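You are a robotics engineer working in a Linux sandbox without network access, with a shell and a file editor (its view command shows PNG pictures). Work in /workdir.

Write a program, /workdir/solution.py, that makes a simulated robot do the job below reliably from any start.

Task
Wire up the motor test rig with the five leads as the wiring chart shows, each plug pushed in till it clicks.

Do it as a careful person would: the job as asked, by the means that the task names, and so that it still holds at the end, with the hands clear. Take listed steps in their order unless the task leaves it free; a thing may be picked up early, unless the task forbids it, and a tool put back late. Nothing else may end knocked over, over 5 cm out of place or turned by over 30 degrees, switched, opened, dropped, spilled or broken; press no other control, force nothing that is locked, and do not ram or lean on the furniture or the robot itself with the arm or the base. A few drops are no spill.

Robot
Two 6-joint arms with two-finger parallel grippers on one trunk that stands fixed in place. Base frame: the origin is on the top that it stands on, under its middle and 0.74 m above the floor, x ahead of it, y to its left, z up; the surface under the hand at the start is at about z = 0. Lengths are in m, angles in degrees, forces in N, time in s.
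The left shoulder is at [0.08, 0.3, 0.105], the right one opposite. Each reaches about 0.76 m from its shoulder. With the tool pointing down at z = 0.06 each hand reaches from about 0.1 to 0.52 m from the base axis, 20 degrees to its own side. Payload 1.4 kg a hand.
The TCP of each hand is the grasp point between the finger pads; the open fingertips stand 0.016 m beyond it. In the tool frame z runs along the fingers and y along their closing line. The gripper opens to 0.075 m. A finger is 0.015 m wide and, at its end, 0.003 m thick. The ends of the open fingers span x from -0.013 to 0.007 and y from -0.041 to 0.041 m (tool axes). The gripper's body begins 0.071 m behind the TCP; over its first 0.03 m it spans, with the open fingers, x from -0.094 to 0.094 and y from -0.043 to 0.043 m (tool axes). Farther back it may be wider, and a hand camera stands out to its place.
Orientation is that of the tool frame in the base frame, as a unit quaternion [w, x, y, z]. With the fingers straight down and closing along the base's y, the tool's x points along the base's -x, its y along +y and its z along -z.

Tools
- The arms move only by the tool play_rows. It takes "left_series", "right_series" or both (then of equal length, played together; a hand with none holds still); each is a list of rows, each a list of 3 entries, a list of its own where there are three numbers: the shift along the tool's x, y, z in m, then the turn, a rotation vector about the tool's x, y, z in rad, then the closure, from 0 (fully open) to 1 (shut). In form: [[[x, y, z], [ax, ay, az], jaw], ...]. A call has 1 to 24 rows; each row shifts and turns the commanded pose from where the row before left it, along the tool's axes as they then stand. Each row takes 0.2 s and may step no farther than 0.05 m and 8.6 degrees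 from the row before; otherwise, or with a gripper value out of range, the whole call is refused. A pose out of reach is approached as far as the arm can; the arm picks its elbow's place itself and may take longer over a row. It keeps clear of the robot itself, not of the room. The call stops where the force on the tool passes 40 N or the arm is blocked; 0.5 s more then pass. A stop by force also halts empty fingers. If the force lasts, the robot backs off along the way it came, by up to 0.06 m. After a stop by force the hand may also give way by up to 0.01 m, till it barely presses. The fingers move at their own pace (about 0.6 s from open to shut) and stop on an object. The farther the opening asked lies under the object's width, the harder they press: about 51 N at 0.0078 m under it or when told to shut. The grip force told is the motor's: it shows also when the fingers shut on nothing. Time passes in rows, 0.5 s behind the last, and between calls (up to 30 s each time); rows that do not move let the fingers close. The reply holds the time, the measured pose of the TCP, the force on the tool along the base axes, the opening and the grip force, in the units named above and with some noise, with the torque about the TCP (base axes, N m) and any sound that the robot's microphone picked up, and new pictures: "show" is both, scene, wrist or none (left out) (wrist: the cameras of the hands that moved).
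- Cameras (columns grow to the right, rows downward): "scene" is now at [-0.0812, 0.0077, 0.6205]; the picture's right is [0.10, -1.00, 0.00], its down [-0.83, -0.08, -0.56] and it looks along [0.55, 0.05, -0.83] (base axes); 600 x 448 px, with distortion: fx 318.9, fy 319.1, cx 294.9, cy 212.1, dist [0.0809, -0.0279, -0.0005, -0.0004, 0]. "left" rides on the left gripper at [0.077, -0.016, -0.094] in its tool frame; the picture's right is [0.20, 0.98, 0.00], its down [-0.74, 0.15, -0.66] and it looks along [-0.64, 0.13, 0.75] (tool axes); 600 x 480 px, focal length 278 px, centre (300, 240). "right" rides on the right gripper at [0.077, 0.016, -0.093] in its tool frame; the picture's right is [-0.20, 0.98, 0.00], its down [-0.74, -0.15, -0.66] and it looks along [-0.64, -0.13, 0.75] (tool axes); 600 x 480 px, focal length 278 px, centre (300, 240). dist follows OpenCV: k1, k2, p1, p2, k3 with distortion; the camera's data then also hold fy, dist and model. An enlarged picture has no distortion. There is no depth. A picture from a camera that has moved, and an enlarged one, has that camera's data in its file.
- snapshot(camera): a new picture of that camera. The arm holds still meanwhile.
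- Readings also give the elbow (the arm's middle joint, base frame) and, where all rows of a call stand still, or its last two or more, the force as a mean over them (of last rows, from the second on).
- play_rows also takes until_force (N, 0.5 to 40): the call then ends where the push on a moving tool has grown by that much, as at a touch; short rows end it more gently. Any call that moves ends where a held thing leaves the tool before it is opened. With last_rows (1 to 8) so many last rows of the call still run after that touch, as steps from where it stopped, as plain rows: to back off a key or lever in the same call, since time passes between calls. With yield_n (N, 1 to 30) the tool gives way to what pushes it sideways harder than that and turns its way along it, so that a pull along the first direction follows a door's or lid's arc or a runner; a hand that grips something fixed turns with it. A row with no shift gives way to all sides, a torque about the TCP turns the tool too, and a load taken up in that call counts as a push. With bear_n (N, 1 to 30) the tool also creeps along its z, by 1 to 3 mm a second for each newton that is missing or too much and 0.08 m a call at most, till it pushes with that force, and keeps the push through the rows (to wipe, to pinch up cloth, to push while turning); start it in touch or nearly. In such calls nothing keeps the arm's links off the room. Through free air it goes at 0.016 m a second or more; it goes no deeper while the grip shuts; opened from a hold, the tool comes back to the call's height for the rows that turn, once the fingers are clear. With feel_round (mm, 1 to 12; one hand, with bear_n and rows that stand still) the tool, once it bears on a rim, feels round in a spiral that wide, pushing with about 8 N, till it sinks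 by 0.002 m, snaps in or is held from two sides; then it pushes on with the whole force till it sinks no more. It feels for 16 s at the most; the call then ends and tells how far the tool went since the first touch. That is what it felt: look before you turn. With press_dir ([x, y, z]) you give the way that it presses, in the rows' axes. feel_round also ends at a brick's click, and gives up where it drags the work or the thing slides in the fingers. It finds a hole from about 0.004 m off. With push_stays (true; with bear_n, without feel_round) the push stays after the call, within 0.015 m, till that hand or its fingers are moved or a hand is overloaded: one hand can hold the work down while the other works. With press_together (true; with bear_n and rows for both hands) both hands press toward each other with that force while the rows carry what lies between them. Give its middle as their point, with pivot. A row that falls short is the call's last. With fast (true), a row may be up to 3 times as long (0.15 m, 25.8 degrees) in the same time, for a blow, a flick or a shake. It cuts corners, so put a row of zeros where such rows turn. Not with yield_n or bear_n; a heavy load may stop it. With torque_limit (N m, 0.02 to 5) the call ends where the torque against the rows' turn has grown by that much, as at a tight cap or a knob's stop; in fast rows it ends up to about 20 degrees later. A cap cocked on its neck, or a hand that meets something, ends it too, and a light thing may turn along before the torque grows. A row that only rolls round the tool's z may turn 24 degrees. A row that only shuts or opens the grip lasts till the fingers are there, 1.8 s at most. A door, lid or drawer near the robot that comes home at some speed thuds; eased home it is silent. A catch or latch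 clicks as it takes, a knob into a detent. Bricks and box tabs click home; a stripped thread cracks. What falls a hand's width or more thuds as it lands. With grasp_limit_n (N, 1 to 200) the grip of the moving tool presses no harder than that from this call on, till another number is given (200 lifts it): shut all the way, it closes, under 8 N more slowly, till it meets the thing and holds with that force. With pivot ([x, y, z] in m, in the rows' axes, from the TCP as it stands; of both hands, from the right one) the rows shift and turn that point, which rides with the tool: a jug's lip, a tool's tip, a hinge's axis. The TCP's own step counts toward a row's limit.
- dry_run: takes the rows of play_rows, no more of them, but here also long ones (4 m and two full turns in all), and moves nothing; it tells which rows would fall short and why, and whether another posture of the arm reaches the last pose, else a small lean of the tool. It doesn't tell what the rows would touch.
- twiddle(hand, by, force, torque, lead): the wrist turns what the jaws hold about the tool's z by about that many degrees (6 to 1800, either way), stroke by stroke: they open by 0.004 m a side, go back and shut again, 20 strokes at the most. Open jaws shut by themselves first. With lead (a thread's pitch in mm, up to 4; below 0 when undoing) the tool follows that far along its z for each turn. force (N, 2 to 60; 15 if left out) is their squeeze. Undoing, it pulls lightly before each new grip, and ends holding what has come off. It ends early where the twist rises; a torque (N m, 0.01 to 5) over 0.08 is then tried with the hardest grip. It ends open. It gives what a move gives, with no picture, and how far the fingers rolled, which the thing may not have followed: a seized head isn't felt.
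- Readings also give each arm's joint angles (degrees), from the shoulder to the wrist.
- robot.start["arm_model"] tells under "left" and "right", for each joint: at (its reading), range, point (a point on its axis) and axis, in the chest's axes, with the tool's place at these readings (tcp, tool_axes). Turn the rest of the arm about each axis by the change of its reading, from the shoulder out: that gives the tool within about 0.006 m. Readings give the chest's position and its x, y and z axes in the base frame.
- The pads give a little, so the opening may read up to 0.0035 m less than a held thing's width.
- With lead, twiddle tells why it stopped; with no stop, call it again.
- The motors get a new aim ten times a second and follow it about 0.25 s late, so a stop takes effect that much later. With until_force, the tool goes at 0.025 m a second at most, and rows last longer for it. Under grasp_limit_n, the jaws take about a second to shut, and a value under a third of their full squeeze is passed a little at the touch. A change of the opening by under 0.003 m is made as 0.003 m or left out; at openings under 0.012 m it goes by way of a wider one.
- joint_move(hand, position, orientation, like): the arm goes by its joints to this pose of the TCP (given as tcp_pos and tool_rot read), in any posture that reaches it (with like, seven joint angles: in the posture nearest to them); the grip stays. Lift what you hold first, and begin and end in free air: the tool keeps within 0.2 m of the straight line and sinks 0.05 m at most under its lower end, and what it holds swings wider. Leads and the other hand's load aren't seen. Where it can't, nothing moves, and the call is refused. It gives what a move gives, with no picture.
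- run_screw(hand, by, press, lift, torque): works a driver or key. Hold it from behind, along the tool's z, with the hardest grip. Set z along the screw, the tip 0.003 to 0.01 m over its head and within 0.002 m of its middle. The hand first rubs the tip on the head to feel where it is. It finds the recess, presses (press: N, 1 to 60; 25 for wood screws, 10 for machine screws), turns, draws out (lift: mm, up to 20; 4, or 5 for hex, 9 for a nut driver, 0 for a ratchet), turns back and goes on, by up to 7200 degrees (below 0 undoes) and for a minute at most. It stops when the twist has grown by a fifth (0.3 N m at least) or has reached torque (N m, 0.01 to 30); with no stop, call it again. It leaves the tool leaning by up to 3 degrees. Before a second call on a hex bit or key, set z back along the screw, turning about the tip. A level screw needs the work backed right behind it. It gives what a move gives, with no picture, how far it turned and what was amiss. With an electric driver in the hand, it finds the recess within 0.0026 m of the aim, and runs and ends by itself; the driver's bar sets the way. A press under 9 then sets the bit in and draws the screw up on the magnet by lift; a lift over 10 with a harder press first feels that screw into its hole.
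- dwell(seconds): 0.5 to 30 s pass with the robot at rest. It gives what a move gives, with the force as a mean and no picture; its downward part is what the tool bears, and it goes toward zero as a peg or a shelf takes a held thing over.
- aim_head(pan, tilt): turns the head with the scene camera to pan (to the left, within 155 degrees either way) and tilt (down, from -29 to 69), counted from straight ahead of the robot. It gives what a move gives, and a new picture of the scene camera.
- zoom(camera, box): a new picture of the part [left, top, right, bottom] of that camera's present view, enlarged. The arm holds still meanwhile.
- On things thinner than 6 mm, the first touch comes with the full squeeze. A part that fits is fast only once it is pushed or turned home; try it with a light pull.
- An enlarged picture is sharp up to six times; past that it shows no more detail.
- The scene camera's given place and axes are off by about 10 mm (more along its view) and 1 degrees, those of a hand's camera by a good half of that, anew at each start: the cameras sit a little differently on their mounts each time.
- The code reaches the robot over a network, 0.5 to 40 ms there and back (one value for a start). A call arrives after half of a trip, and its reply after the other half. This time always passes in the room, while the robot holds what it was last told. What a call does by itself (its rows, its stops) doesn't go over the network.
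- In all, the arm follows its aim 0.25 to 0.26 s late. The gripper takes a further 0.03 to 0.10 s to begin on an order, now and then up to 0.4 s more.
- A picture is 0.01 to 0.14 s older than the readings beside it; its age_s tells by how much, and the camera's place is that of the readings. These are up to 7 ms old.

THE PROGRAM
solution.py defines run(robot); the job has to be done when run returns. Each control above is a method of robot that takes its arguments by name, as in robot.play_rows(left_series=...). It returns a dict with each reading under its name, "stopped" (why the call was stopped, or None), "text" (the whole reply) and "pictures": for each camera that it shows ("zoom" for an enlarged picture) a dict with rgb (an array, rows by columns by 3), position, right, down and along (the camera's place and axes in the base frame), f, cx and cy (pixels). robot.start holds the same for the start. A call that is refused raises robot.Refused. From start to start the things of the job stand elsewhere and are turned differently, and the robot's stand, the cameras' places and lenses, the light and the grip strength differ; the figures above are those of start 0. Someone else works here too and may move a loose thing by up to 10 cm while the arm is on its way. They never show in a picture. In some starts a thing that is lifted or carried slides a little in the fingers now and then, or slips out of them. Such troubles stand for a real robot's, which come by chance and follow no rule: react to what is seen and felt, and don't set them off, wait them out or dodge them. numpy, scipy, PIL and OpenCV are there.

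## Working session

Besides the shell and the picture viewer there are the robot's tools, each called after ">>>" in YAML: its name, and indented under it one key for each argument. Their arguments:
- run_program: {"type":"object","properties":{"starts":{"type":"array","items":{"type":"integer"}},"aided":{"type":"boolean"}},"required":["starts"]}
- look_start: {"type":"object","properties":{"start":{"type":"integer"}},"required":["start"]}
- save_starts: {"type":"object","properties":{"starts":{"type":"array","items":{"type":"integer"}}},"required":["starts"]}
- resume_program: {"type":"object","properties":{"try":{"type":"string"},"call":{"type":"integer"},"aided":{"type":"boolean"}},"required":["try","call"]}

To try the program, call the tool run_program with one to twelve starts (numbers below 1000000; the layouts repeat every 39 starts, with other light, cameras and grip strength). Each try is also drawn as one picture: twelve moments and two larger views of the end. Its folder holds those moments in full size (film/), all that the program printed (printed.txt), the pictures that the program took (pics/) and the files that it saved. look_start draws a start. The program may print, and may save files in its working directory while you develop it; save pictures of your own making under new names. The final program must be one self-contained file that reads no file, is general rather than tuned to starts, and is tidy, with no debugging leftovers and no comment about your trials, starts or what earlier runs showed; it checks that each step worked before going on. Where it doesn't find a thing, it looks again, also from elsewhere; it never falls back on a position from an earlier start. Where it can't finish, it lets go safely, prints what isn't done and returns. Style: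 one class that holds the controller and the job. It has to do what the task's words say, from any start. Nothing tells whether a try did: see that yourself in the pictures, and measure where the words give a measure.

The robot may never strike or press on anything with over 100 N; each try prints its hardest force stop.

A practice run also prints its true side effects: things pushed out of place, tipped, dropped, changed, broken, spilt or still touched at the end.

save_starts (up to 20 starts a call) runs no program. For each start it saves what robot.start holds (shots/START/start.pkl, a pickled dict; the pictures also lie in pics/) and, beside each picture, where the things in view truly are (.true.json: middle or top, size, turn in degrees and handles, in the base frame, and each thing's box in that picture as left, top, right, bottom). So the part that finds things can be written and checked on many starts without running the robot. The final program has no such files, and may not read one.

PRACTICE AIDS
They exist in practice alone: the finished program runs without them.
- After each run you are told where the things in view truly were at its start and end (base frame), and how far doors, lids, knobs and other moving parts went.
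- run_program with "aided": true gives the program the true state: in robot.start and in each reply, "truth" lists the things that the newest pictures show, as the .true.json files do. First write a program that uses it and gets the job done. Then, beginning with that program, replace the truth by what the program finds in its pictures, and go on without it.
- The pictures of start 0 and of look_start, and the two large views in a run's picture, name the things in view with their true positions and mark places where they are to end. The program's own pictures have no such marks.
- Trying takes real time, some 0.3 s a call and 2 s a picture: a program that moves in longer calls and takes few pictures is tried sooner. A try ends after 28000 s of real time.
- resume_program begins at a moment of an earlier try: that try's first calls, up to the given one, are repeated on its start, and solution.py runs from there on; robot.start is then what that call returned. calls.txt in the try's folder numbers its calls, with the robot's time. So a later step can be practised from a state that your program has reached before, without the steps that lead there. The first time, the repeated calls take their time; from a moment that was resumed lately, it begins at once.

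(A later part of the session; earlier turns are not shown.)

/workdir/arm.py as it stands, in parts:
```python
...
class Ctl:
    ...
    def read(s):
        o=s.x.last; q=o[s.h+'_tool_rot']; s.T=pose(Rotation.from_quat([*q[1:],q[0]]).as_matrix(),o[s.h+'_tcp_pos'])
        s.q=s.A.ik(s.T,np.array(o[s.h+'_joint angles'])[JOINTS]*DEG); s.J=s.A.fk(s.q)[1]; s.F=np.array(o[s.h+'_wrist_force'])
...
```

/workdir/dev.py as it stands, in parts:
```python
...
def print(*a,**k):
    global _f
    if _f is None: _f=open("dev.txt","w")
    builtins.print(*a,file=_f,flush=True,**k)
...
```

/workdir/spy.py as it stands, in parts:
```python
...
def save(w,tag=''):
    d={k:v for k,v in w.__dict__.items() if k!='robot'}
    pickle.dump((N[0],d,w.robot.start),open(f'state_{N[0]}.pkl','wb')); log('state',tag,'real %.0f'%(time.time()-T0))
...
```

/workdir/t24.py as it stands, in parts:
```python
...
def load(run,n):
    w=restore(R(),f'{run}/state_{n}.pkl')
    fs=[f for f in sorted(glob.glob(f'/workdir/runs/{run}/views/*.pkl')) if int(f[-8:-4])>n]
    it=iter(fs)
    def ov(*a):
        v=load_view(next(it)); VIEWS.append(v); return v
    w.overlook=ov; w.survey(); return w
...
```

>>> run_program:
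  starts: [1001,1004,1007,1010,1013,1016,1019,1022,1025,1028,1031,1034]
  aided: false

```text
start 1001: the program ran to its end; ended at 448 s after 418 calls; force stops 0; side effects: none; picture: runs/060_start1001/film.png
truly, at the start (base frame, m): yellow lead middle [0.186, 0.183, 0.003]; yellow plug middle [0.267, 0.241, 0.006], turned -69.0 degrees; yellow plug middle [0.285, 0.193, 0.006], turned -69.0 degrees; orange lead middle [0.256, 0.132, 0.003]; orange plug middle [0.357, 0.156, 0.006], turned -105.0 degrees; orange plug middle [0.344, 0.106, 0.006], turned -105.0 degrees; white lead middle [0.251, -0.022, 0.003]; white plug middle [0.326, 0.044, 0.005], turned -63.0 degrees; white plug middle [0.349, -0.002, 0.005], turned -63.0 degrees; blue lead middle [0.208, -0.119, 0.003]; blue plug middle [0.297, -0.072, 0.006], turned -77.0 degrees; blue plug middle [0.309, -0.123, 0.006], turned -77.0 degrees; red lead middle [0.237, -0.26, 0.003]; red plug middle [0.313, -0.194, 0.006], turned -64.0 degrees; red plug middle [0.335, -0.241, 0.006], turned -64.0 degrees; scrap tray middle [0.357, -0.42, 0.015], turned -90.0 degrees
truly, at the end (base frame, m): yellow lead middle [0.29, 0.183, 0.018]; yellow plug middle [0.384, 0.235, 0.036], turned -90.0 degrees; yellow plug middle [0.384, 0.132, 0.036], turned -90.0 degrees; orange lead middle [0.315, -0.063, 0.028]; orange plug middle [0.384, -0.172, 0.036], turned -90.0 degrees; orange plug middle [0.384, 0.043, 0.036], turned -90.0 degrees; white lead middle [0.29, -0.037, 0.017]; white plug middle [0.384, 0.01, 0.036], turned -90.0 degrees; white plug middle [0.384, -0.082, 0.036], turned -90.0 degrees; blue lead middle [0.303, -0.009, 0.023]; blue plug middle [0.384, 0.099, 0.036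], turned -90.0 degrees; blue plug middle [0.384, -0.116, 0.036], turned -90.0 degrees; red lead middle [0.309, -0.04, 0.035]; red plug middle [0.384, -0.144, 0.036], turned -90.0 degrees; red plug middle [0.384, 0.071, 0.036], turned -90.0 degrees; wheel nut middle [0.347, -0.6, 0.094], turned -90.0 degrees

start 1004: the program ran to its end; ended at 510 s after 495 calls; force stops 0; side effects: none; picture: runs/060_start1004/film.png
truly, at the start (base frame, m): yellow lead middle [0.188, 0.207, 0.004]; yellow plug middle [0.275, 0.256, 0.006], turned -77.0 degrees; yellow plug middle [0.287, 0.206, 0.006], turned -75.0 degrees; orange lead middle [0.228, 0.165, 0.003]; orange plug middle [0.326, 0.148, 0.006], turned -115.0 degrees; orange plug middle [0.303, 0.101, 0.006], turned -115.0 degrees; white lead middle [0.208, -0.043, 0.003]; white plug middle [0.291, 0.015, 0.005], turned -70.0 degrees; white plug middle [0.308, -0.034, 0.005], turned -70.0 degrees; blue lead middle [0.215, -0.156, 0.003]; blue plug middle [0.286, -0.085, 0.006], turned -59.0 degrees; blue plug middle [0.312, -0.13, 0.006], turned -60.0 degrees; red lead middle [0.2, -0.217, 0.004]; red plug middle [0.287, -0.178, 0.006], turned -80.0 degrees; red plug middle [0.302, -0.224, 0.006], turned -82.0 degrees; scrap tray middle [0.357, -0.42, 0.015], turned -90.0 degrees
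truly, at the end (base frame, m): yellow lead middle [0.29, 0.184, 0.019]; yellow plug middle [0.384, 0.235, 0.036], turned -90.0 degrees; yellow plug middle [0.384, 0.132, 0.036], turned -90.0 degrees; orange lead middle [0.314, -0.063, 0.028]; orange plug middle [0.383, -0.172, 0.036], turned -90.0 degrees; orange plug middle [0.384, 0.043, 0.036], turned -89.0 degrees; white lead middle [0.29, -0.033, 0.018]; white plug middle [0.384, 0.01, 0.036], turned -90.0 degrees; white plug middle [0.384, -0.082, 0.036], turned -90.0 degrees; blue lead middle [0.305, -0.009, 0.018]; blue plug middle [0.384, 0.099, 0.036], turned -90.0 degrees; blue plug middle [0.384, -0.116, 0.036], turned -91.0 degrees; red lead middle [0.309, -0.04, 0.035]; red plug middle [0.384, -0.144, 0.036], turned -90.0 degrees; red plug middle [0.384, 0.071, 0.036], turned -90.0 degrees; wheel nut middle [0.347, -0.6, 0.094], turned -90.0 degrees

start 1007: the program ran to its end; ended at 510 s after 492 calls; force stops 0; side effects: none; picture: runs/060_start1007/film.png
truly, at the start (base frame, m): yellow lead middle [0.173, 0.285, 0.003]; yellow plug middle [0.26, 0.333, 0.006], turned -76.0 degrees; yellow plug middle [0.273, 0.283, 0.006], turned -76.0 degrees; orange lead middle [0.26, 0.252, 0.003]; orange plug middle [0.355, 0.293, 0.006], turned -107.0 degrees; orange plug middle [0.34, 0.243, 0.006], turned -107.0 degrees; white lead middle [0.211, 0.092, 0.004]; white plug middle [0.298, 0.133, 0.005], turned -71.0 degrees; white plug middle [0.314, 0.083, 0.005], turned -71.0 degrees; blue lead middle [0.156, 0.09, 0.003]; blue plug middle [0.256, 0.095, 0.006], turned -102.0 degrees; blue plug middle [0.245, 0.044, 0.006], turned -102.0 degrees; red lead middle [0.254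, -0.187, 0.003]; red plug middle [0.342, -0.14, 0.006], turned -78.0 degrees; red plug middle [0.354, -0.191, 0.006], turned -78.0 degrees; scrap tray middle [0.357, -0.32, 0.015], turned -90.0 degrees
truly, at the end (base frame, m): yellow lead middle [0.29, 0.283, 0.018]; yellow plug middle [0.384, 0.335, 0.036], turned -90.0 degrees; yellow plug middle [0.384, 0.232, 0.036], turned -90.0 degrees; orange lead middle [0.324, 0.031, 0.023]; orange plug middle [0.384, -0.072, 0.036], turned -90.0 degrees; orange plug middle [0.384, 0.143, 0.036], turned -90.0 degrees; white lead middle [0.292, 0.078, 0.016]; white plug middle [0.384, 0.11, 0.036], turned -90.0 degrees; white plug middle [0.384, 0.018, 0.036], turned -90.0 degrees; blue lead middle [0.327, 0.085, 0.025]; blue plug middle [0.383, 0.199, 0.035], turned -89.0 degrees; blue plug middle [0.384, -0.016, 0.036], turned -90.0 degrees; red lead middle [0.309, 0.061, 0.029]; red plug middle [0.384, -0.044, 0.036], turned -90.0 degrees; red plug middle [0.384, 0.171, 0.036], turned -90.0 degrees; wheel nut middle [0.347, -0.5, 0.094], turned -90.0 degrees

start 1010: the program ran to its end; ended at 452 s after 470 calls; force stops 0; side effects: none; picture: runs/060_start1010/film.png
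truly, at the start (base frame, m): yellow lead middle [0.25, 0.288, 0.003]; yellow plug middle [0.345, 0.257, 0.006], turned -123.0 degrees; yellow plug middle [0.316, 0.213, 0.006], turned -123.0 degrees; orange lead middle [0.212, 0.124, 0.003]; orange plug middle [0.31, 0.139, 0.006], turned -96.0 degrees; orange plug middle [0.304, 0.087, 0.006], turned -96.0 degrees; white lead middle [0.262, 0.006, 0.003]; white plug middle [0.351, 0.053, 0.005], turned -77.0 degrees; white plug middle [0.362, 0.003, 0.005], turned -77.0 degrees; blue lead middle [0.193, -0.085, 0.003]; blue plug middle [0.292, -0.103, 0.006], turned -115.0 degrees; blue plug middle [0.27, -0.15, 0.006], turned -115.0 degrees; red lead middle [0.17, -0.253, 0.003]; red plug middle [0.253, -0.197, 0.006], turned -71.0 degrees; red plug middle [0.27, -0.246, 0.006], turned -71.0 degrees; scrap tray middle [0.357, -0.42, 0.015], turned -90.0 degrees
truly, at the end (base frame, m): yellow lead middle [0.29, 0.184, 0.018]; yellow plug middle [0.384, 0.235, 0.036], turned -90.0 degrees; yellow plug middle [0.384, 0.132, 0.036], turned -90.0 degrees; orange lead middle [0.314, -0.063, 0.031]; orange plug middle [0.383, -0.172, 0.035], turned -90.0 degrees; orange plug middle [0.384, 0.043, 0.036], turned -90.0 degrees; white lead middle [0.29, -0.035, 0.017]; white plug middle [0.384, 0.01, 0.036], turned -90.0 degrees; white plug middle [0.384, -0.082, 0.036], turned -90.0 degrees; blue lead middle [0.303, -0.009, 0.024]; blue plug middle [0.384, 0.099, 0.036], turned -90.0 degrees; blue plug middle [0.384, -0.116, 0.036], turned -91.0 degrees; red lead middle [0.309, -0.04, 0.034]; red plug middle [0.384, -0.144, 0.036], turned -90.0 degrees; red plug middle [0.384, 0.071, 0.036], turned -90.0 degrees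; wheel nut middle [0.347, -0.6, 0.094], turned -90.0 degrees

start 1013: the program ran to its end; ended at 414 s after 406 calls; force stops 0; side effects: none; picture: runs/060_start1013/film.png
truly, at the start (base frame, m): yellow lead middle [0.212, 0.098, 0.003]; yellow plug middle [0.236, 0.189, 0.006], turned -38.0 degrees; yellow plug middle [0.313, 0.153, 0.006], turned -51.0 degrees; orange lead middle [0.213, 0.075, 0.005]; orange plug middle [0.313, 0.085, 0.006], turned -98.0 degrees; orange plug middle [0.303, 0.035, 0.006], turned -98.0 degrees; white lead middle [0.221, -0.084, 0.004]; white plug middle [0.272, 0.008, 0.005], turned -42.0 degrees; white plug middle [0.313, -0.044, 0.005], turned -50.0 degrees; blue lead middle [0.219, -0.091, 0.005]; blue plug middle [0.318, -0.093, 0.006], turned -108.0 degrees; blue plug middle [0.305, -0.145, 0.006], turned -109.0 degrees; red lead middle [0.26, -0.277, 0.003]; red plug middle [0.333, -0.209, 0.006], turned -62.0 degrees; red plug middle [0.357, -0.255, 0.006], turned -62.0 degrees; scrap tray middle [0.357, -0.47, 0.015], turned -90.0 degrees
truly, at the end (base frame, m): yellow lead middle [0.29, 0.134, 0.019]; yellow plug middle [0.384, 0.185, 0.036], turned -91.0 degrees; yellow plug middle [0.384, 0.082, 0.036], turned -90.0 degrees; orange lead middle [0.31, -0.112, 0.03]; orange plug middle [0.384, -0.222, 0.036], turned -91.0 degrees; orange plug middle [0.384, -0.007, 0.036], turned -90.0 degrees; white lead middle [0.29, -0.079, 0.018]; white plug middle [0.384, -0.04, 0.036], turned -90.0 degrees; white plug middle [0.384, -0.132, 0.036], turned -90.0 degrees; blue lead middle [0.305, -0.059, 0.017]; blue plug middle [0.384, 0.049, 0.036], turned -90.0 degrees; blue plug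 middle [0.384, -0.166, 0.036], turned -91.0 degrees; red lead middle [0.313, -0.091, 0.032]; red plug middle [0.384, -0.194, 0.036], turned -91.0 degrees; red plug middle [0.384, 0.021, 0.036], turned -90.0 degrees; scrap tray middle [0.357, -0.47, 0.015], turned -90.0 degrees

start 1016: the program ran to its end; ended at 562 s after 541 calls; force stops 0; side effects: none; picture: runs/060_start1016/film.png
truly, at the start (base frame, m): yellow lead middle [0.209, 0.3, 0.003]; yellow plug middle [0.306, 0.277, 0.006], turned -118.0 degrees; yellow plug middle [0.282, 0.231, 0.006], turned -118.0 degrees; orange lead middle [0.252, 0.192, 0.003]; orange plug middle [0.348, 0.167, 0.006], turned -119.0 degrees; orange plug middle [0.322, 0.122, 0.006], turned -119.0 degrees; white lead middle [0.193, 0.05, 0.003]; white plug middle [0.293, 0.055, 0.005], turned -102.0 degrees; white plug middle [0.282, 0.005, 0.005], turned -102.0 degrees; blue lead middle [0.254, -0.034, 0.003]; blue plug middle [0.353, -0.056, 0.006], turned -119.0 degrees; blue plug middle [0.328, -0.101, 0.006], turned -119.0 degrees; red lead middle [0.386, -0.227, 0.003]; red plug middle [0.49, -0.241, 0.006], turned -123.0 degrees; red plug middle [0.461, -0.284, 0.006], turned -123.0 degrees; scrap tray middle [0.357, -0.42, 0.015], turned -90.0 degrees
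truly, at the end (base frame, m): yellow lead middle [0.29, 0.184, 0.019]; yellow plug middle [0.384, 0.235, 0.036], turned -90.0 degrees; yellow plug middle [0.384, 0.132, 0.036], turned -90.0 degrees; orange lead middle [0.313, -0.064, 0.028]; orange plug middle [0.384, -0.172, 0.036], turned -90.0 degrees; orange plug middle [0.384, 0.043, 0.036], turned -90.0 degrees; white lead middle [0.29, -0.036, 0.018]; white plug middle [0.384, 0.01, 0.036], turned -90.0 degrees; white plug middle [0.384, -0.082, 0.036], turned -90.0 degrees; blue lead middle [0.305, -0.009, 0.018]; blue plug middle [0.384, 0.099, 0.036], turned -90.0 degrees; blue plug middle [0.384, -0.116, 0.036], turned -90.0 degrees; red lead middle [0.331, -0.035, 0.036]; red plug middle [0.384, 0.071, 0.036], turned -90.0 degrees; red plug middle [0.384, -0.144, 0.036], turned -92.0 degrees; wheel nut middle [0.347, -0.6, 0.094], turned -90.0 degrees
the fingers did not close on the orange plug

start 1019: the program ran to its end; ended at 558 s after 552 calls; force stops 0; side effects: none; picture: runs/060_start1019/film.png
truly, at the start (base frame, m): yellow lead middle [0.196, 0.198, 0.003]; yellow plug middle [0.265, 0.27, 0.006], turned -59.0 degrees; yellow plug middle [0.292, 0.226, 0.006], turned -59.0 degrees; orange lead middle [0.162, 0.103, 0.003]; orange plug middle [0.251, 0.146, 0.006], turned -79.0 degrees; orange plug middle [0.261, 0.095, 0.006], turned -79.0 degrees; white lead middle [0.17, 0.01, 0.003]; white plug middle [0.269, 0.023, 0.005], turned -98.0 degrees; white plug middle [0.262, -0.028, 0.005], turned -98.0 degrees; blue lead middle [0.146, -0.143, 0.004]; blue plug middle [0.243, -0.098, 0.006], turned -74.0 degrees; blue plug middle [0.241, -0.156,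 0.006], turned -83.0 degrees; red lead middle [0.191, -0.198, 0.003]; red plug middle [0.29, -0.196, 0.006], turned -104.0 degrees; red plug middle [0.277, -0.247, 0.006], turned -104.0 degrees; scrap tray middle [0.307, -0.42, 0.015], turned -90.0 degrees
truly, at the end (base frame, m): yellow lead middle [0.24, 0.186, 0.018]; yellow plug middle [0.333, 0.236, 0.036], turned -93.0 degrees; yellow plug middle [0.334, 0.132, 0.036], turned -90.0 degrees; orange lead middle [0.259, -0.057, 0.037]; orange plug middle [0.334, -0.172, 0.036], turned -91.0 degrees; orange plug middle [0.334, 0.043, 0.036], turned -90.0 degrees; white lead middle [0.24, -0.032, 0.017]; white plug middle [0.334, 0.01, 0.036], turned -90.0 degrees; white plug middle [0.334, -0.082, 0.036], turned -90.0 degrees; blue lead middle [0.265, -0.014, 0.026]; blue plug middle [0.334, -0.116, 0.036], turned -91.0 degrees; blue plug middle [0.333, 0.098, 0.036], turned -86.0 degrees; red lead middle [0.263, -0.038, 0.034]; red plug middle [0.334, -0.144, 0.036], turned -91.0 degrees; red plug middle [0.334, 0.071, 0.036], turned -90.0 degrees; wheel nut middle [0.297, -0.6, 0.094], turned -90.0 degrees
the fingers did not close on the white plug

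start 1022: the program ran to its end; ended at 784 s after 748 calls; force stops 0; side effects: none; picture: runs/060_start1022/film.png
truly, at the start (base frame, m): yellow lead middle [0.225, 0.226, 0.003]; yellow plug middle [0.325, 0.232, 0.006], turned -102.0 degrees; yellow plug middle [0.314, 0.181, 0.006], turned -102.0 degrees; orange lead middle [0.231, 0.109, 0.004]; orange plug middle [0.333, 0.133, 0.006], turned -89.0 degrees; orange plug middle [0.321, 0.08, 0.006], turned -90.0 degrees; white lead middle [0.201, 0.04, 0.004]; white plug middle [0.29, 0.015, 0.005], turned -124.0 degrees; white plug middle [0.28, -0.03, 0.005], turned -119.0 degrees; blue lead middle [0.203, -0.082, 0.003]; blue plug middle [0.301, -0.102, 0.006], turned -117.0 degrees; blue plug middle [0.278, -0.148, 0.006], turned -117.0 degrees; red lead middle [0.206, -0.287, 0.003]; red plug middle [0.28, -0.22, 0.006], turned -63.0 degrees; red plug middle [0.304, -0.266, 0.006], turned -63.0 degrees; scrap tray middle [0.357, -0.42, 0.015], turned -90.0 degrees
truly, at the end (base frame, m): yellow lead middle [0.29, 0.183, 0.018]; yellow plug middle [0.384, 0.235, 0.036], turned -90.0 degrees; yellow plug middle [0.384, 0.132, 0.036], turned -90.0 degrees; orange lead middle [0.306, -0.067, 0.017]; orange plug middle [0.384, 0.043, 0.036], turned -89.0 degrees; orange plug middle [0.383, -0.172, 0.036], turned -91.0 degrees; white lead middle [0.327, -0.012, 0.039]; white plug middle [0.384, 0.01, 0.036], turned -90.0 degrees; white plug middle [0.383, -0.081, 0.036], turned -95.0 degrees; blue lead middle [0.307, -0.007, 0.018]; blue plug middle [0.384, 0.099, 0.036], turned -89.0 degrees; blue plug middle [0.383, -0.116, 0.036], turned -90.0 degrees; red lead middle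 [0.31, -0.034, 0.027]; red plug middle [0.384, -0.144, 0.036], turned -90.0 degrees; red plug middle [0.384, 0.071, 0.036], turned -90.0 degrees; wheel nut middle [0.347, -0.6, 0.094], turned -90.0 degrees
the fingers did not close on the orange plug
the fingers did not close on the white plug
the fingers did not close on the white plug
the fingers did not close on the white plug
the fingers did not close on the white plug
the white plug is not seen between the fingers

start 1025: the program ran to its end; ended at 546 s after 596 calls; force stops 0; side effects: none; picture: runs/060_start1025/film.png
truly, at the start (base frame, m): yellow lead middle [0.253, 0.214, 0.003]; yellow plug middle [0.335, 0.27, 0.006], turned -71.0 degrees; yellow plug middle [0.352, 0.221, 0.006], turned -71.0 degrees; orange lead middle [0.212, 0.072, 0.004]; orange plug middle [0.311, 0.057, 0.006], turned -114.0 degrees; orange plug middle [0.288, 0.008, 0.006], turned -115.0 degrees; white lead middle [0.246, -0.007, 0.003]; white plug middle [0.343, 0.019, 0.005], turned -91.0 degrees; white plug middle [0.343, -0.033, 0.005], turned -90.0 degrees; blue lead middle [0.19, -0.093, 0.003]; blue plug middle [0.287, -0.066, 0.006], turned -90.0 degrees; blue plug middle [0.287, -0.118, 0.006], turned -90.0 degrees; red lead middle [0.26, -0.231, 0.003]; red plug middle [0.352, -0.193, 0.006], turned -83.0 degrees; red plug middle [0.359, -0.245, 0.006], turned -83.0 degrees; scrap tray middle [0.357, -0.42, 0.015], turned -90.0 degrees
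truly, at the end (base frame, m): yellow lead middle [0.29, 0.183, 0.018]; yellow plug middle [0.384, 0.235, 0.035], turned -90.0 degrees; yellow plug middle [0.384, 0.132, 0.036], turned -90.0 degrees; orange lead middle [0.304, -0.064, 0.024]; orange plug middle [0.384, 0.043, 0.036], turned -90.0 degrees; orange plug middle [0.384, -0.172, 0.036], turned -90.0 degrees; white lead middle [0.29, -0.035, 0.018]; white plug middle [0.384, 0.01, 0.036], turned -90.0 degrees; white plug middle [0.384, -0.082, 0.036], turned -90.0 degrees; blue lead middle [0.318, -0.016, 0.027]; blue plug middle [0.383, 0.099, 0.036], turned -89.0 degrees; blue plug middle [0.384, -0.116, 0.036], turned -91.0 degrees; red lead middle [0.31, -0.038, 0.035]; red plug middle [0.384, -0.144, 0.036], turned -90.0 degrees; red plug middle [0.384, 0.071, 0.036], turned -90.0 degrees; wheel nut middle [0.347, -0.6, 0.094], turned -90.0 degrees

start 1028: the program ran to its end; ended at 532 s after 525 calls; force stops 0; side effects: none; picture: runs/060_start1028/film.png
truly, at the start (base frame, m): yellow lead middle [0.253, 0.315, 0.003]; yellow plug middle [0.35, 0.289, 0.006], turned -120.0 degrees; yellow plug middle [0.324, 0.244, 0.006], turned -119.0 degrees; orange lead middle [0.206, 0.1, 0.003]; orange plug middle [0.295, 0.142, 0.006], turned -79.0 degrees; orange plug middle [0.305, 0.091, 0.006], turned -79.0 degrees; white lead middle [0.184, 0.005, 0.003]; white plug middle [0.277, 0.044, 0.005], turned -82.0 degrees; white plug middle [0.283, -0.007, 0.005], turned -85.0 degrees; blue lead middle [0.147, -0.086, 0.003]; blue plug middle [0.238, -0.066, 0.006], turned -92.0 degrees; blue plug middle [0.248, -0.101, 0.006], turned -88.0 degrees; red lead middle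 [0.279, -0.282, 0.003]; red plug middle [0.353, -0.216, 0.006], turned -63.0 degrees; red plug middle [0.376, -0.262, 0.006], turned -63.0 degrees; scrap tray middle [0.357, -0.42, 0.015], turned -90.0 degrees
truly, at the end (base frame, m): yellow lead middle [0.29, 0.183, 0.018]; yellow plug middle [0.384, 0.235, 0.036], turned -90.0 degrees; yellow plug middle [0.384, 0.132, 0.036], turned -90.0 degrees; orange lead middle [0.31, -0.062, 0.031]; orange plug middle [0.384, -0.172, 0.036], turned -91.0 degrees; orange plug middle [0.384, 0.043, 0.036], turned -90.0 degrees; white lead middle [0.29, -0.03, 0.018]; white plug middle [0.384, 0.01, 0.036], turned -90.0 degrees; white plug middle [0.384, -0.082, 0.036], turned -90.0 degrees; blue lead middle [0.305, -0.009, 0.018]; blue plug middle [0.384, 0.099, 0.036], turned -89.0 degrees; blue plug middle [0.384, -0.116, 0.036], turned -90.0 degrees; red lead middle [0.313, -0.041, 0.033]; red plug middle [0.384, -0.144, 0.036], turned -91.0 degrees; red plug middle [0.384, 0.071, 0.036], turned -89.0 degrees; wheel nut middle [0.347, -0.6, 0.094], turned -90.0 degrees
the left arm was stopped: stopped in row 6 (left hand): the held thing left the tool; the commanded pose is now the measured one

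start 1031: the program ran to its end; ended at 481 s after 456 calls; force stops 0; side effects: none; picture: runs/060_start1031/film.png
truly, at the start (base frame, m): yellow lead middle [0.19, 0.272, 0.003]; yellow plug middle [0.287, 0.245, 0.006], turned -120.0 degrees; yellow plug middle [0.261, 0.201, 0.006], turned -120.0 degrees; orange lead middle [0.206, 0.114, 0.005]; orange plug middle [0.291, 0.151, 0.006], turned -86.0 degrees; orange plug middle [0.311, 0.106, 0.006], turned -83.0 degrees; white lead middle [0.222, 0.082, 0.003]; white plug middle [0.316, 0.046, 0.005], turned -126.0 degrees; white plug middle [0.285, 0.004, 0.005], turned -125.0 degrees; blue lead middle [0.239, -0.088, 0.003]; blue plug middle [0.338, -0.073, 0.006], turned -96.0 degrees; blue plug middle [0.333, -0.124, 0.006], turned -96.0 degrees; red lead middle [0.242, -0.254, 0.003]; red plug middle [0.341, -0.239, 0.006], turned -97.0 degrees; red plug middle [0.335, -0.291, 0.006], turned -97.0 degrees; scrap tray middle [0.357, -0.42, 0.015], turned -90.0 degrees
truly, at the end (base frame, m): yellow lead middle [0.29, 0.183, 0.018]; yellow plug middle [0.384, 0.235, 0.035], turned -90.0 degrees; yellow plug middle [0.384, 0.132, 0.036], turned -90.0 degrees; orange lead middle [0.315, -0.063, 0.027]; orange plug middle [0.384, -0.172, 0.036], turned -90.0 degrees; orange plug middle [0.384, 0.043, 0.036], turned -90.0 degrees; white lead middle [0.29, -0.033, 0.018]; white plug middle [0.384, 0.01, 0.036], turned -90.0 degrees; white plug middle [0.384, -0.082, 0.036], turned -90.0 degrees; blue lead middle [0.306, -0.017, 0.024]; blue plug middle [0.383, 0.099, 0.036], turned -89.0 degrees; blue plug middle [0.384, -0.116, 0.036], turned -90.0 degrees; red lead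 middle [0.309, -0.041, 0.034]; red plug middle [0.384, -0.144, 0.036], turned -90.0 degrees; red plug middle [0.384, 0.071, 0.036], turned -90.0 degrees; wheel nut middle [0.347, -0.6, 0.094], turned -90.0 degrees
the red plug is not seen between the fingers

start 1034: the program ran to its end; ended at 473 s after 461 calls; force stops 0; side effects: none; picture: runs/060_start1034/film.png
truly, at the start (base frame, m): yellow lead middle [0.188, 0.093, 0.003]; yellow plug middle [0.282, 0.126, 0.006], turned -86.0 degrees; yellow plug middle [0.286, 0.074, 0.006], turned -86.0 degrees; orange lead middle [0.259, 0.083, 0.004]; orange plug middle [0.358, 0.112, 0.006], turned -97.0 degrees; orange plug middle [0.351, 0.06, 0.006], turned -97.0 degrees; white lead middle [0.215, -0.054, 0.003]; white plug middle [0.315, -0.043, 0.005], turned -99.0 degrees; white plug middle [0.307, -0.094, 0.005], turned -99.0 degrees; blue lead middle [0.248, -0.18, 0.003]; blue plug middle [0.345, -0.157, 0.006], turned -91.0 degrees; blue plug middle [0.344, -0.208, 0.006], turned -91.0 degrees; red lead middle [0.218, -0.305, 0.003]; red plug middle [0.312, -0.269, 0.006], turned -85.0 degrees; red plug middle [0.317, -0.321, 0.006], turned -85.0 degrees; scrap tray middle [0.357, -0.47, 0.015], turned -90.0 degrees
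truly, at the end (base frame, m): yellow lead middle [0.29, 0.134, 0.018]; yellow plug middle [0.384, 0.185, 0.036], turned -90.0 degrees; yellow plug middle [0.384, 0.082, 0.036], turned -90.0 degrees; orange lead middle [0.317, -0.116, 0.026]; orange plug middle [0.384, -0.222, 0.036], turned -89.0 degrees; orange plug middle [0.384, -0.007, 0.036], turned -90.0 degrees; white lead middle [0.289, -0.083, 0.018]; white plug middle [0.384, -0.04, 0.036], turned -90.0 degrees; white plug middle [0.384, -0.132, 0.036], turned -90.0 degrees; blue lead middle [0.319, -0.06, 0.026]; blue plug middle [0.384, -0.166, 0.036], turned -91.0 degrees; blue plug middle [0.384, 0.049, 0.036], turned -90.0 degrees; red lead middle [0.307, -0.089, 0.034]; red plug middle [0.384, -0.194, 0.036], turned -90.0 degrees; red plug middle [0.384, 0.021, 0.036], turned -89.0 degrees; scrap tray middle [0.357, -0.47, 0.015], turned -90.0 degrees
```

View /workdir/runs/060_start1022/film.png

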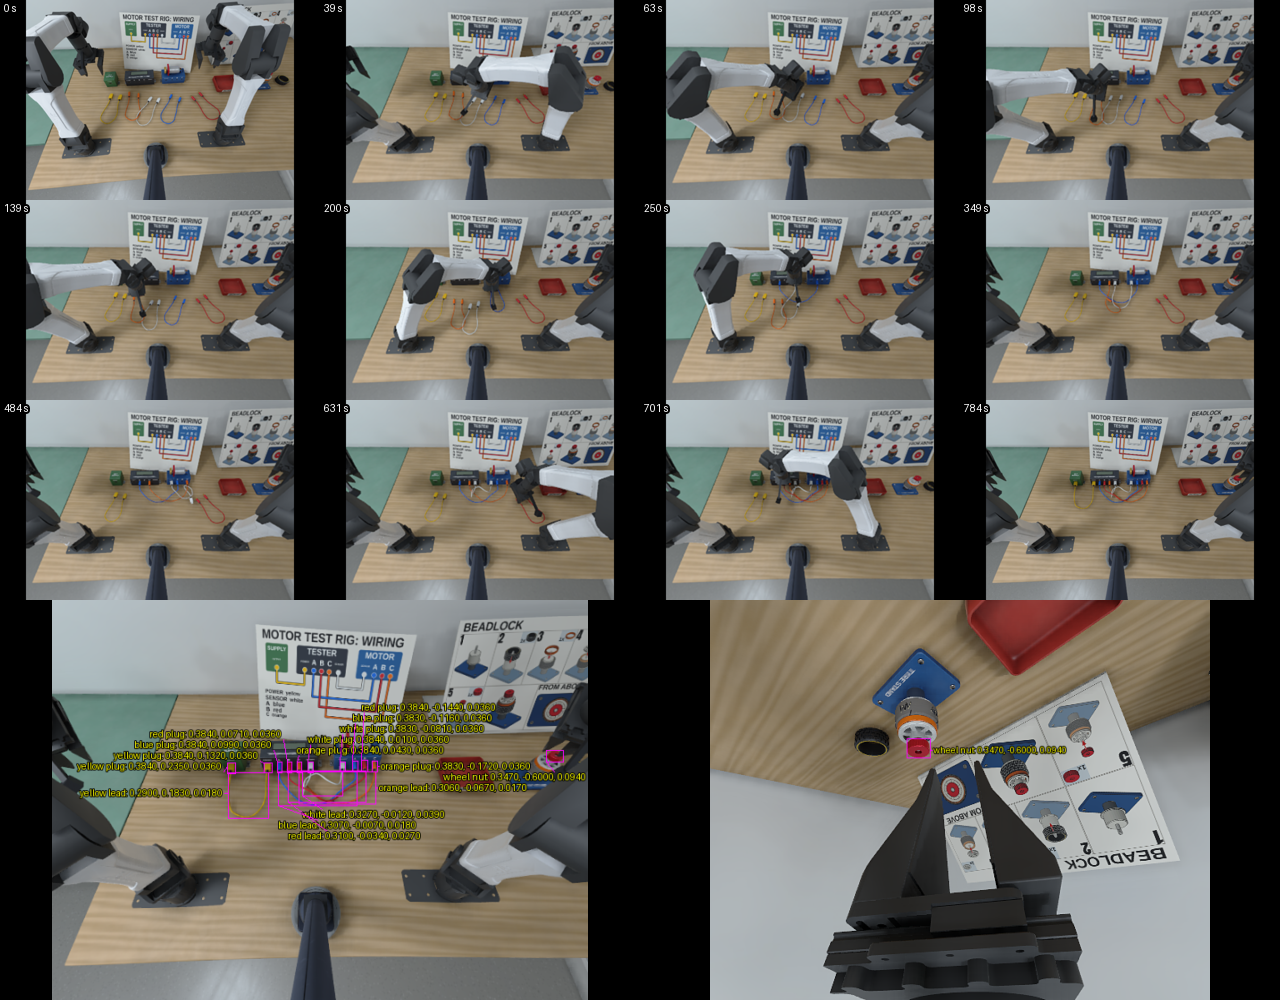

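```bash
cd /workdir; python3 - <<'E'
import glob,json,numpy as np
from PIL import Image,ImageDraw
fs=[]
for f in sorted(glob.glob('runs/060_start1022/pics/*_zoom.json')):
    j=json.load(open(f))
    fs.append((f,j))
print(fs[0][1].keys())
sel=[(f,j) for f,j in fs if j['position'][2]>0.5 and 780<j['f']<880]
print(len(sel))
mid=sel[1::3]
W,H=400,299
o=Image.new('RGB',(W*5,H*((len(mid)+4)//5)))
for k,(f,j) in enumerate(mid):
    im=Image.open(f[:-4]+'png').convert('RGB').resize((W,H)); ImageDraw.Draw(im).text((4,4),f.split('/')[-1][:4]); o.paste(im,(k%5*W,k//5*H))
o.save('m.png')
E
```

```text
dict_keys(['position', 'right', 'down', 'along', 'f', 'cx', 'cy', 'age_s'])
0Traceback (most recent call last):
    fh = fp.fileno()
         ^^^^^^^^^
AttributeError: '_idat' object has no attribute 'fileno'

During handling of the above exception, another exception occurred:

Traceback (most recent call last):
  File "<stdin>", line 15, in <module>
ValueError: cannot write empty image
```

```bash
cd /workdir; python3 - <<'E'
import glob,json,collections,numpy as np
from PIL import Image,ImageDraw
fs=[(f,json.load(open(f))) for f in sorted(glob.glob('runs/060_start1022/pics/*_zoom.json'))]
print(len(fs),collections.Counter(round(j['f']) for f,j in fs if j['position'][2]>0.5))
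c=collections.Counter(round(j['f']) for f,j in fs if j['position'][2]>0.5)
f0=min(c)
sel=[(f,j) for f,j in fs if j['position'][2]>0.5 and round(j['f'])==f0]
mid=sel[1::3]
W,H=380,284
o=Image.new('RGB',(W*5,H*((len(mid)+4)//5)))
for k,(f,j) in enumerate(mid):
    im=Image.open(f[:-4]+'png').convert('RGB').resize((W,H)); ImageDraw.Draw(im).text((4,4),f.split('/')[-1][:3]); o.paste(im,(k%5*W,k//5*H))
o.save('m.png'); print(len(mid))
E
```

```text
339 Counter({764: 54, 765: 27, 1756: 12, 1757: 10, 1462: 5, 1754: 5, 1758: 4, 1752: 4, 1464: 4, 1025: 3, 882: 2, 881: 1, 1760: 1, 1024: 1, 1027: 1, 1466: 1, 1465: 1})
18
```

```bash
cd /workdir; python3 - <<'E'
import glob,json,collections,numpy as np
from PIL import Image,ImageDraw
fs=[(f,json.load(open(f))) for f in sorted(glob.glob('runs/060_start1022/pics/*_zoom.json'))]
sel=[(f,j) for f,j in fs if j['position'][2]>0.5 and 760<j['f']<770]
mid=sel[1::3][:20]
W,H=390,270
o=Image.new('RGB',(W*5,H*((len(mid)+4)//5)))
for k,(f,j) in enumerate(mid):
    im=Image.open(f[:-4]+'png').convert('RGB').crop((60,60,560,406)).resize((W,H)); ImageDraw.Draw(im).text((4,4),f.split('/')[-1][:3]); o.paste(im,(k%5*W,k//5*H))
o.save('m.png'); print(len(sel)//3)
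E
```

```text
27
```

```bash
cd /workdir && md5sum solution.py job.py tmp/final_candidate_1.py && ls -d runs/060* && ls runs/060* | head -20 && python3 -c "import ast;ast.parse(open('solution.py').read());print('parses')" && grep -n "open(\|pickle\|truth\|imwrite\|\.save(" solution.py; wc -l solution.py
```

```text
9f223ad630b47472bcecc2d306b02412  solution.py
9f223ad630b47472bcecc2d306b02412  job.py
9f223ad630b47472bcecc2d306b02412  tmp/final_candidate_1.py
runs/060_start1001
runs/060_start1004
runs/060_start1007
runs/060_start1010
runs/060_start1013
runs/060_start1016
runs/060_start1019
runs/060_start1022
runs/060_start1025
runs/060_start1028
runs/060_start1031
runs/060_start1034
runs/060_start1001:
calls.txt
film
film.png
pics
printed.txt
solution.py

runs/060_start1004:
calls.txt
film
film.png
pics
printed.txt
solution.py

runs/060_start1007:
calls.txt
film
film.png
parses
1642 solution.py
```

View /workdir/m.png

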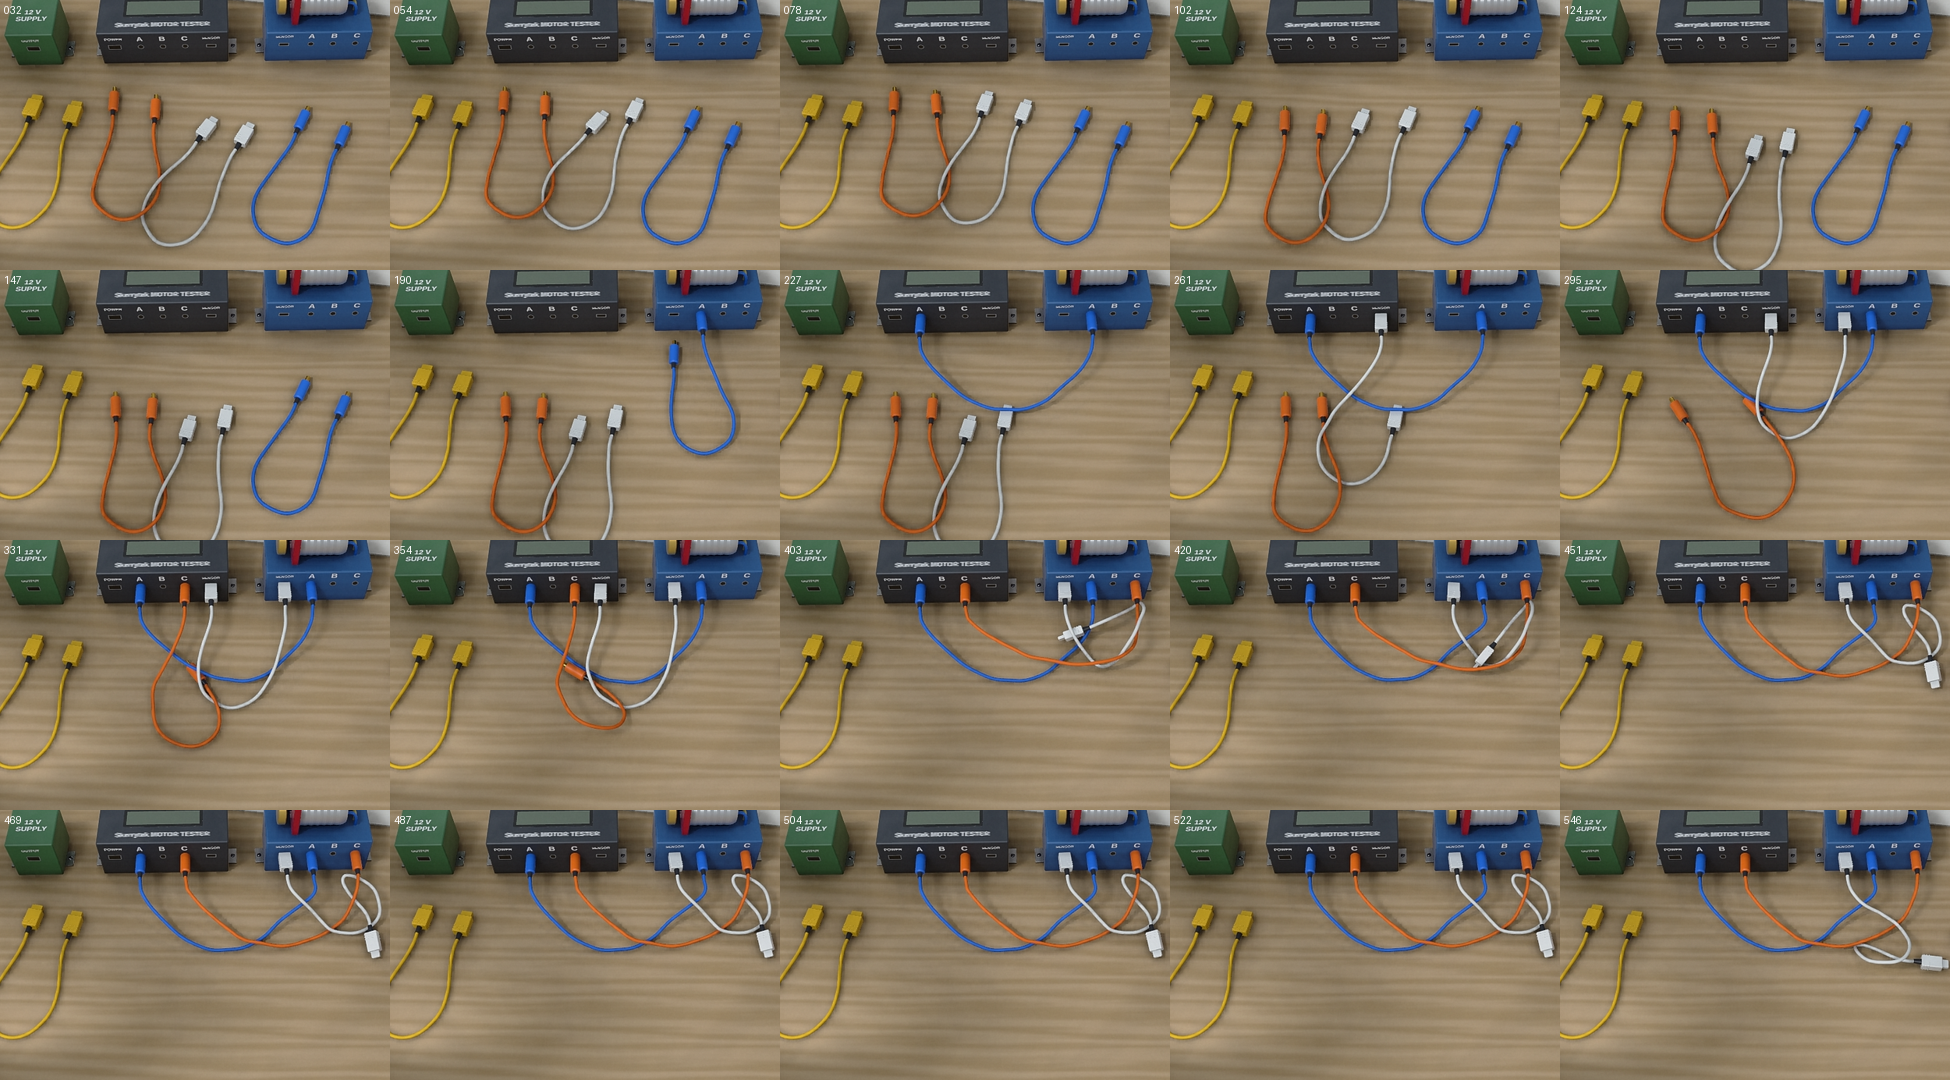

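```bash
cd /workdir && md5sum runs/060_*/solution.py | awk '{print $1}' | sort | uniq -c; for d in runs/060_*; do echo "=== $d"; cat $d/printed.txt | cut -c1-160; done
```

```text
     12 9f223ad630b47472bcecc2d306b02412
=== runs/060_start1001
=== runs/060_start1004
=== runs/060_start1007
=== runs/060_start1010
=== runs/060_start1013
=== runs/060_start1016
the fingers did not close on the orange plug
=== runs/060_start1019
the fingers did not close on the white plug
=== runs/060_start1022
the fingers did not close on the orange plug
the fingers did not close on the white plug
the fingers did not close on the white plug
the fingers did not close on the white plug
the fingers did not close on the white plug
the white plug is not seen between the fingers
=== runs/060_start1025
=== runs/060_start1028
the left arm was stopped: stopped in row 6 (left hand): the held thing left the tool; the commanded pose is now the measured one
=== runs/060_start1031
the red plug is not seen between the fingers
=== runs/060_start1034
```

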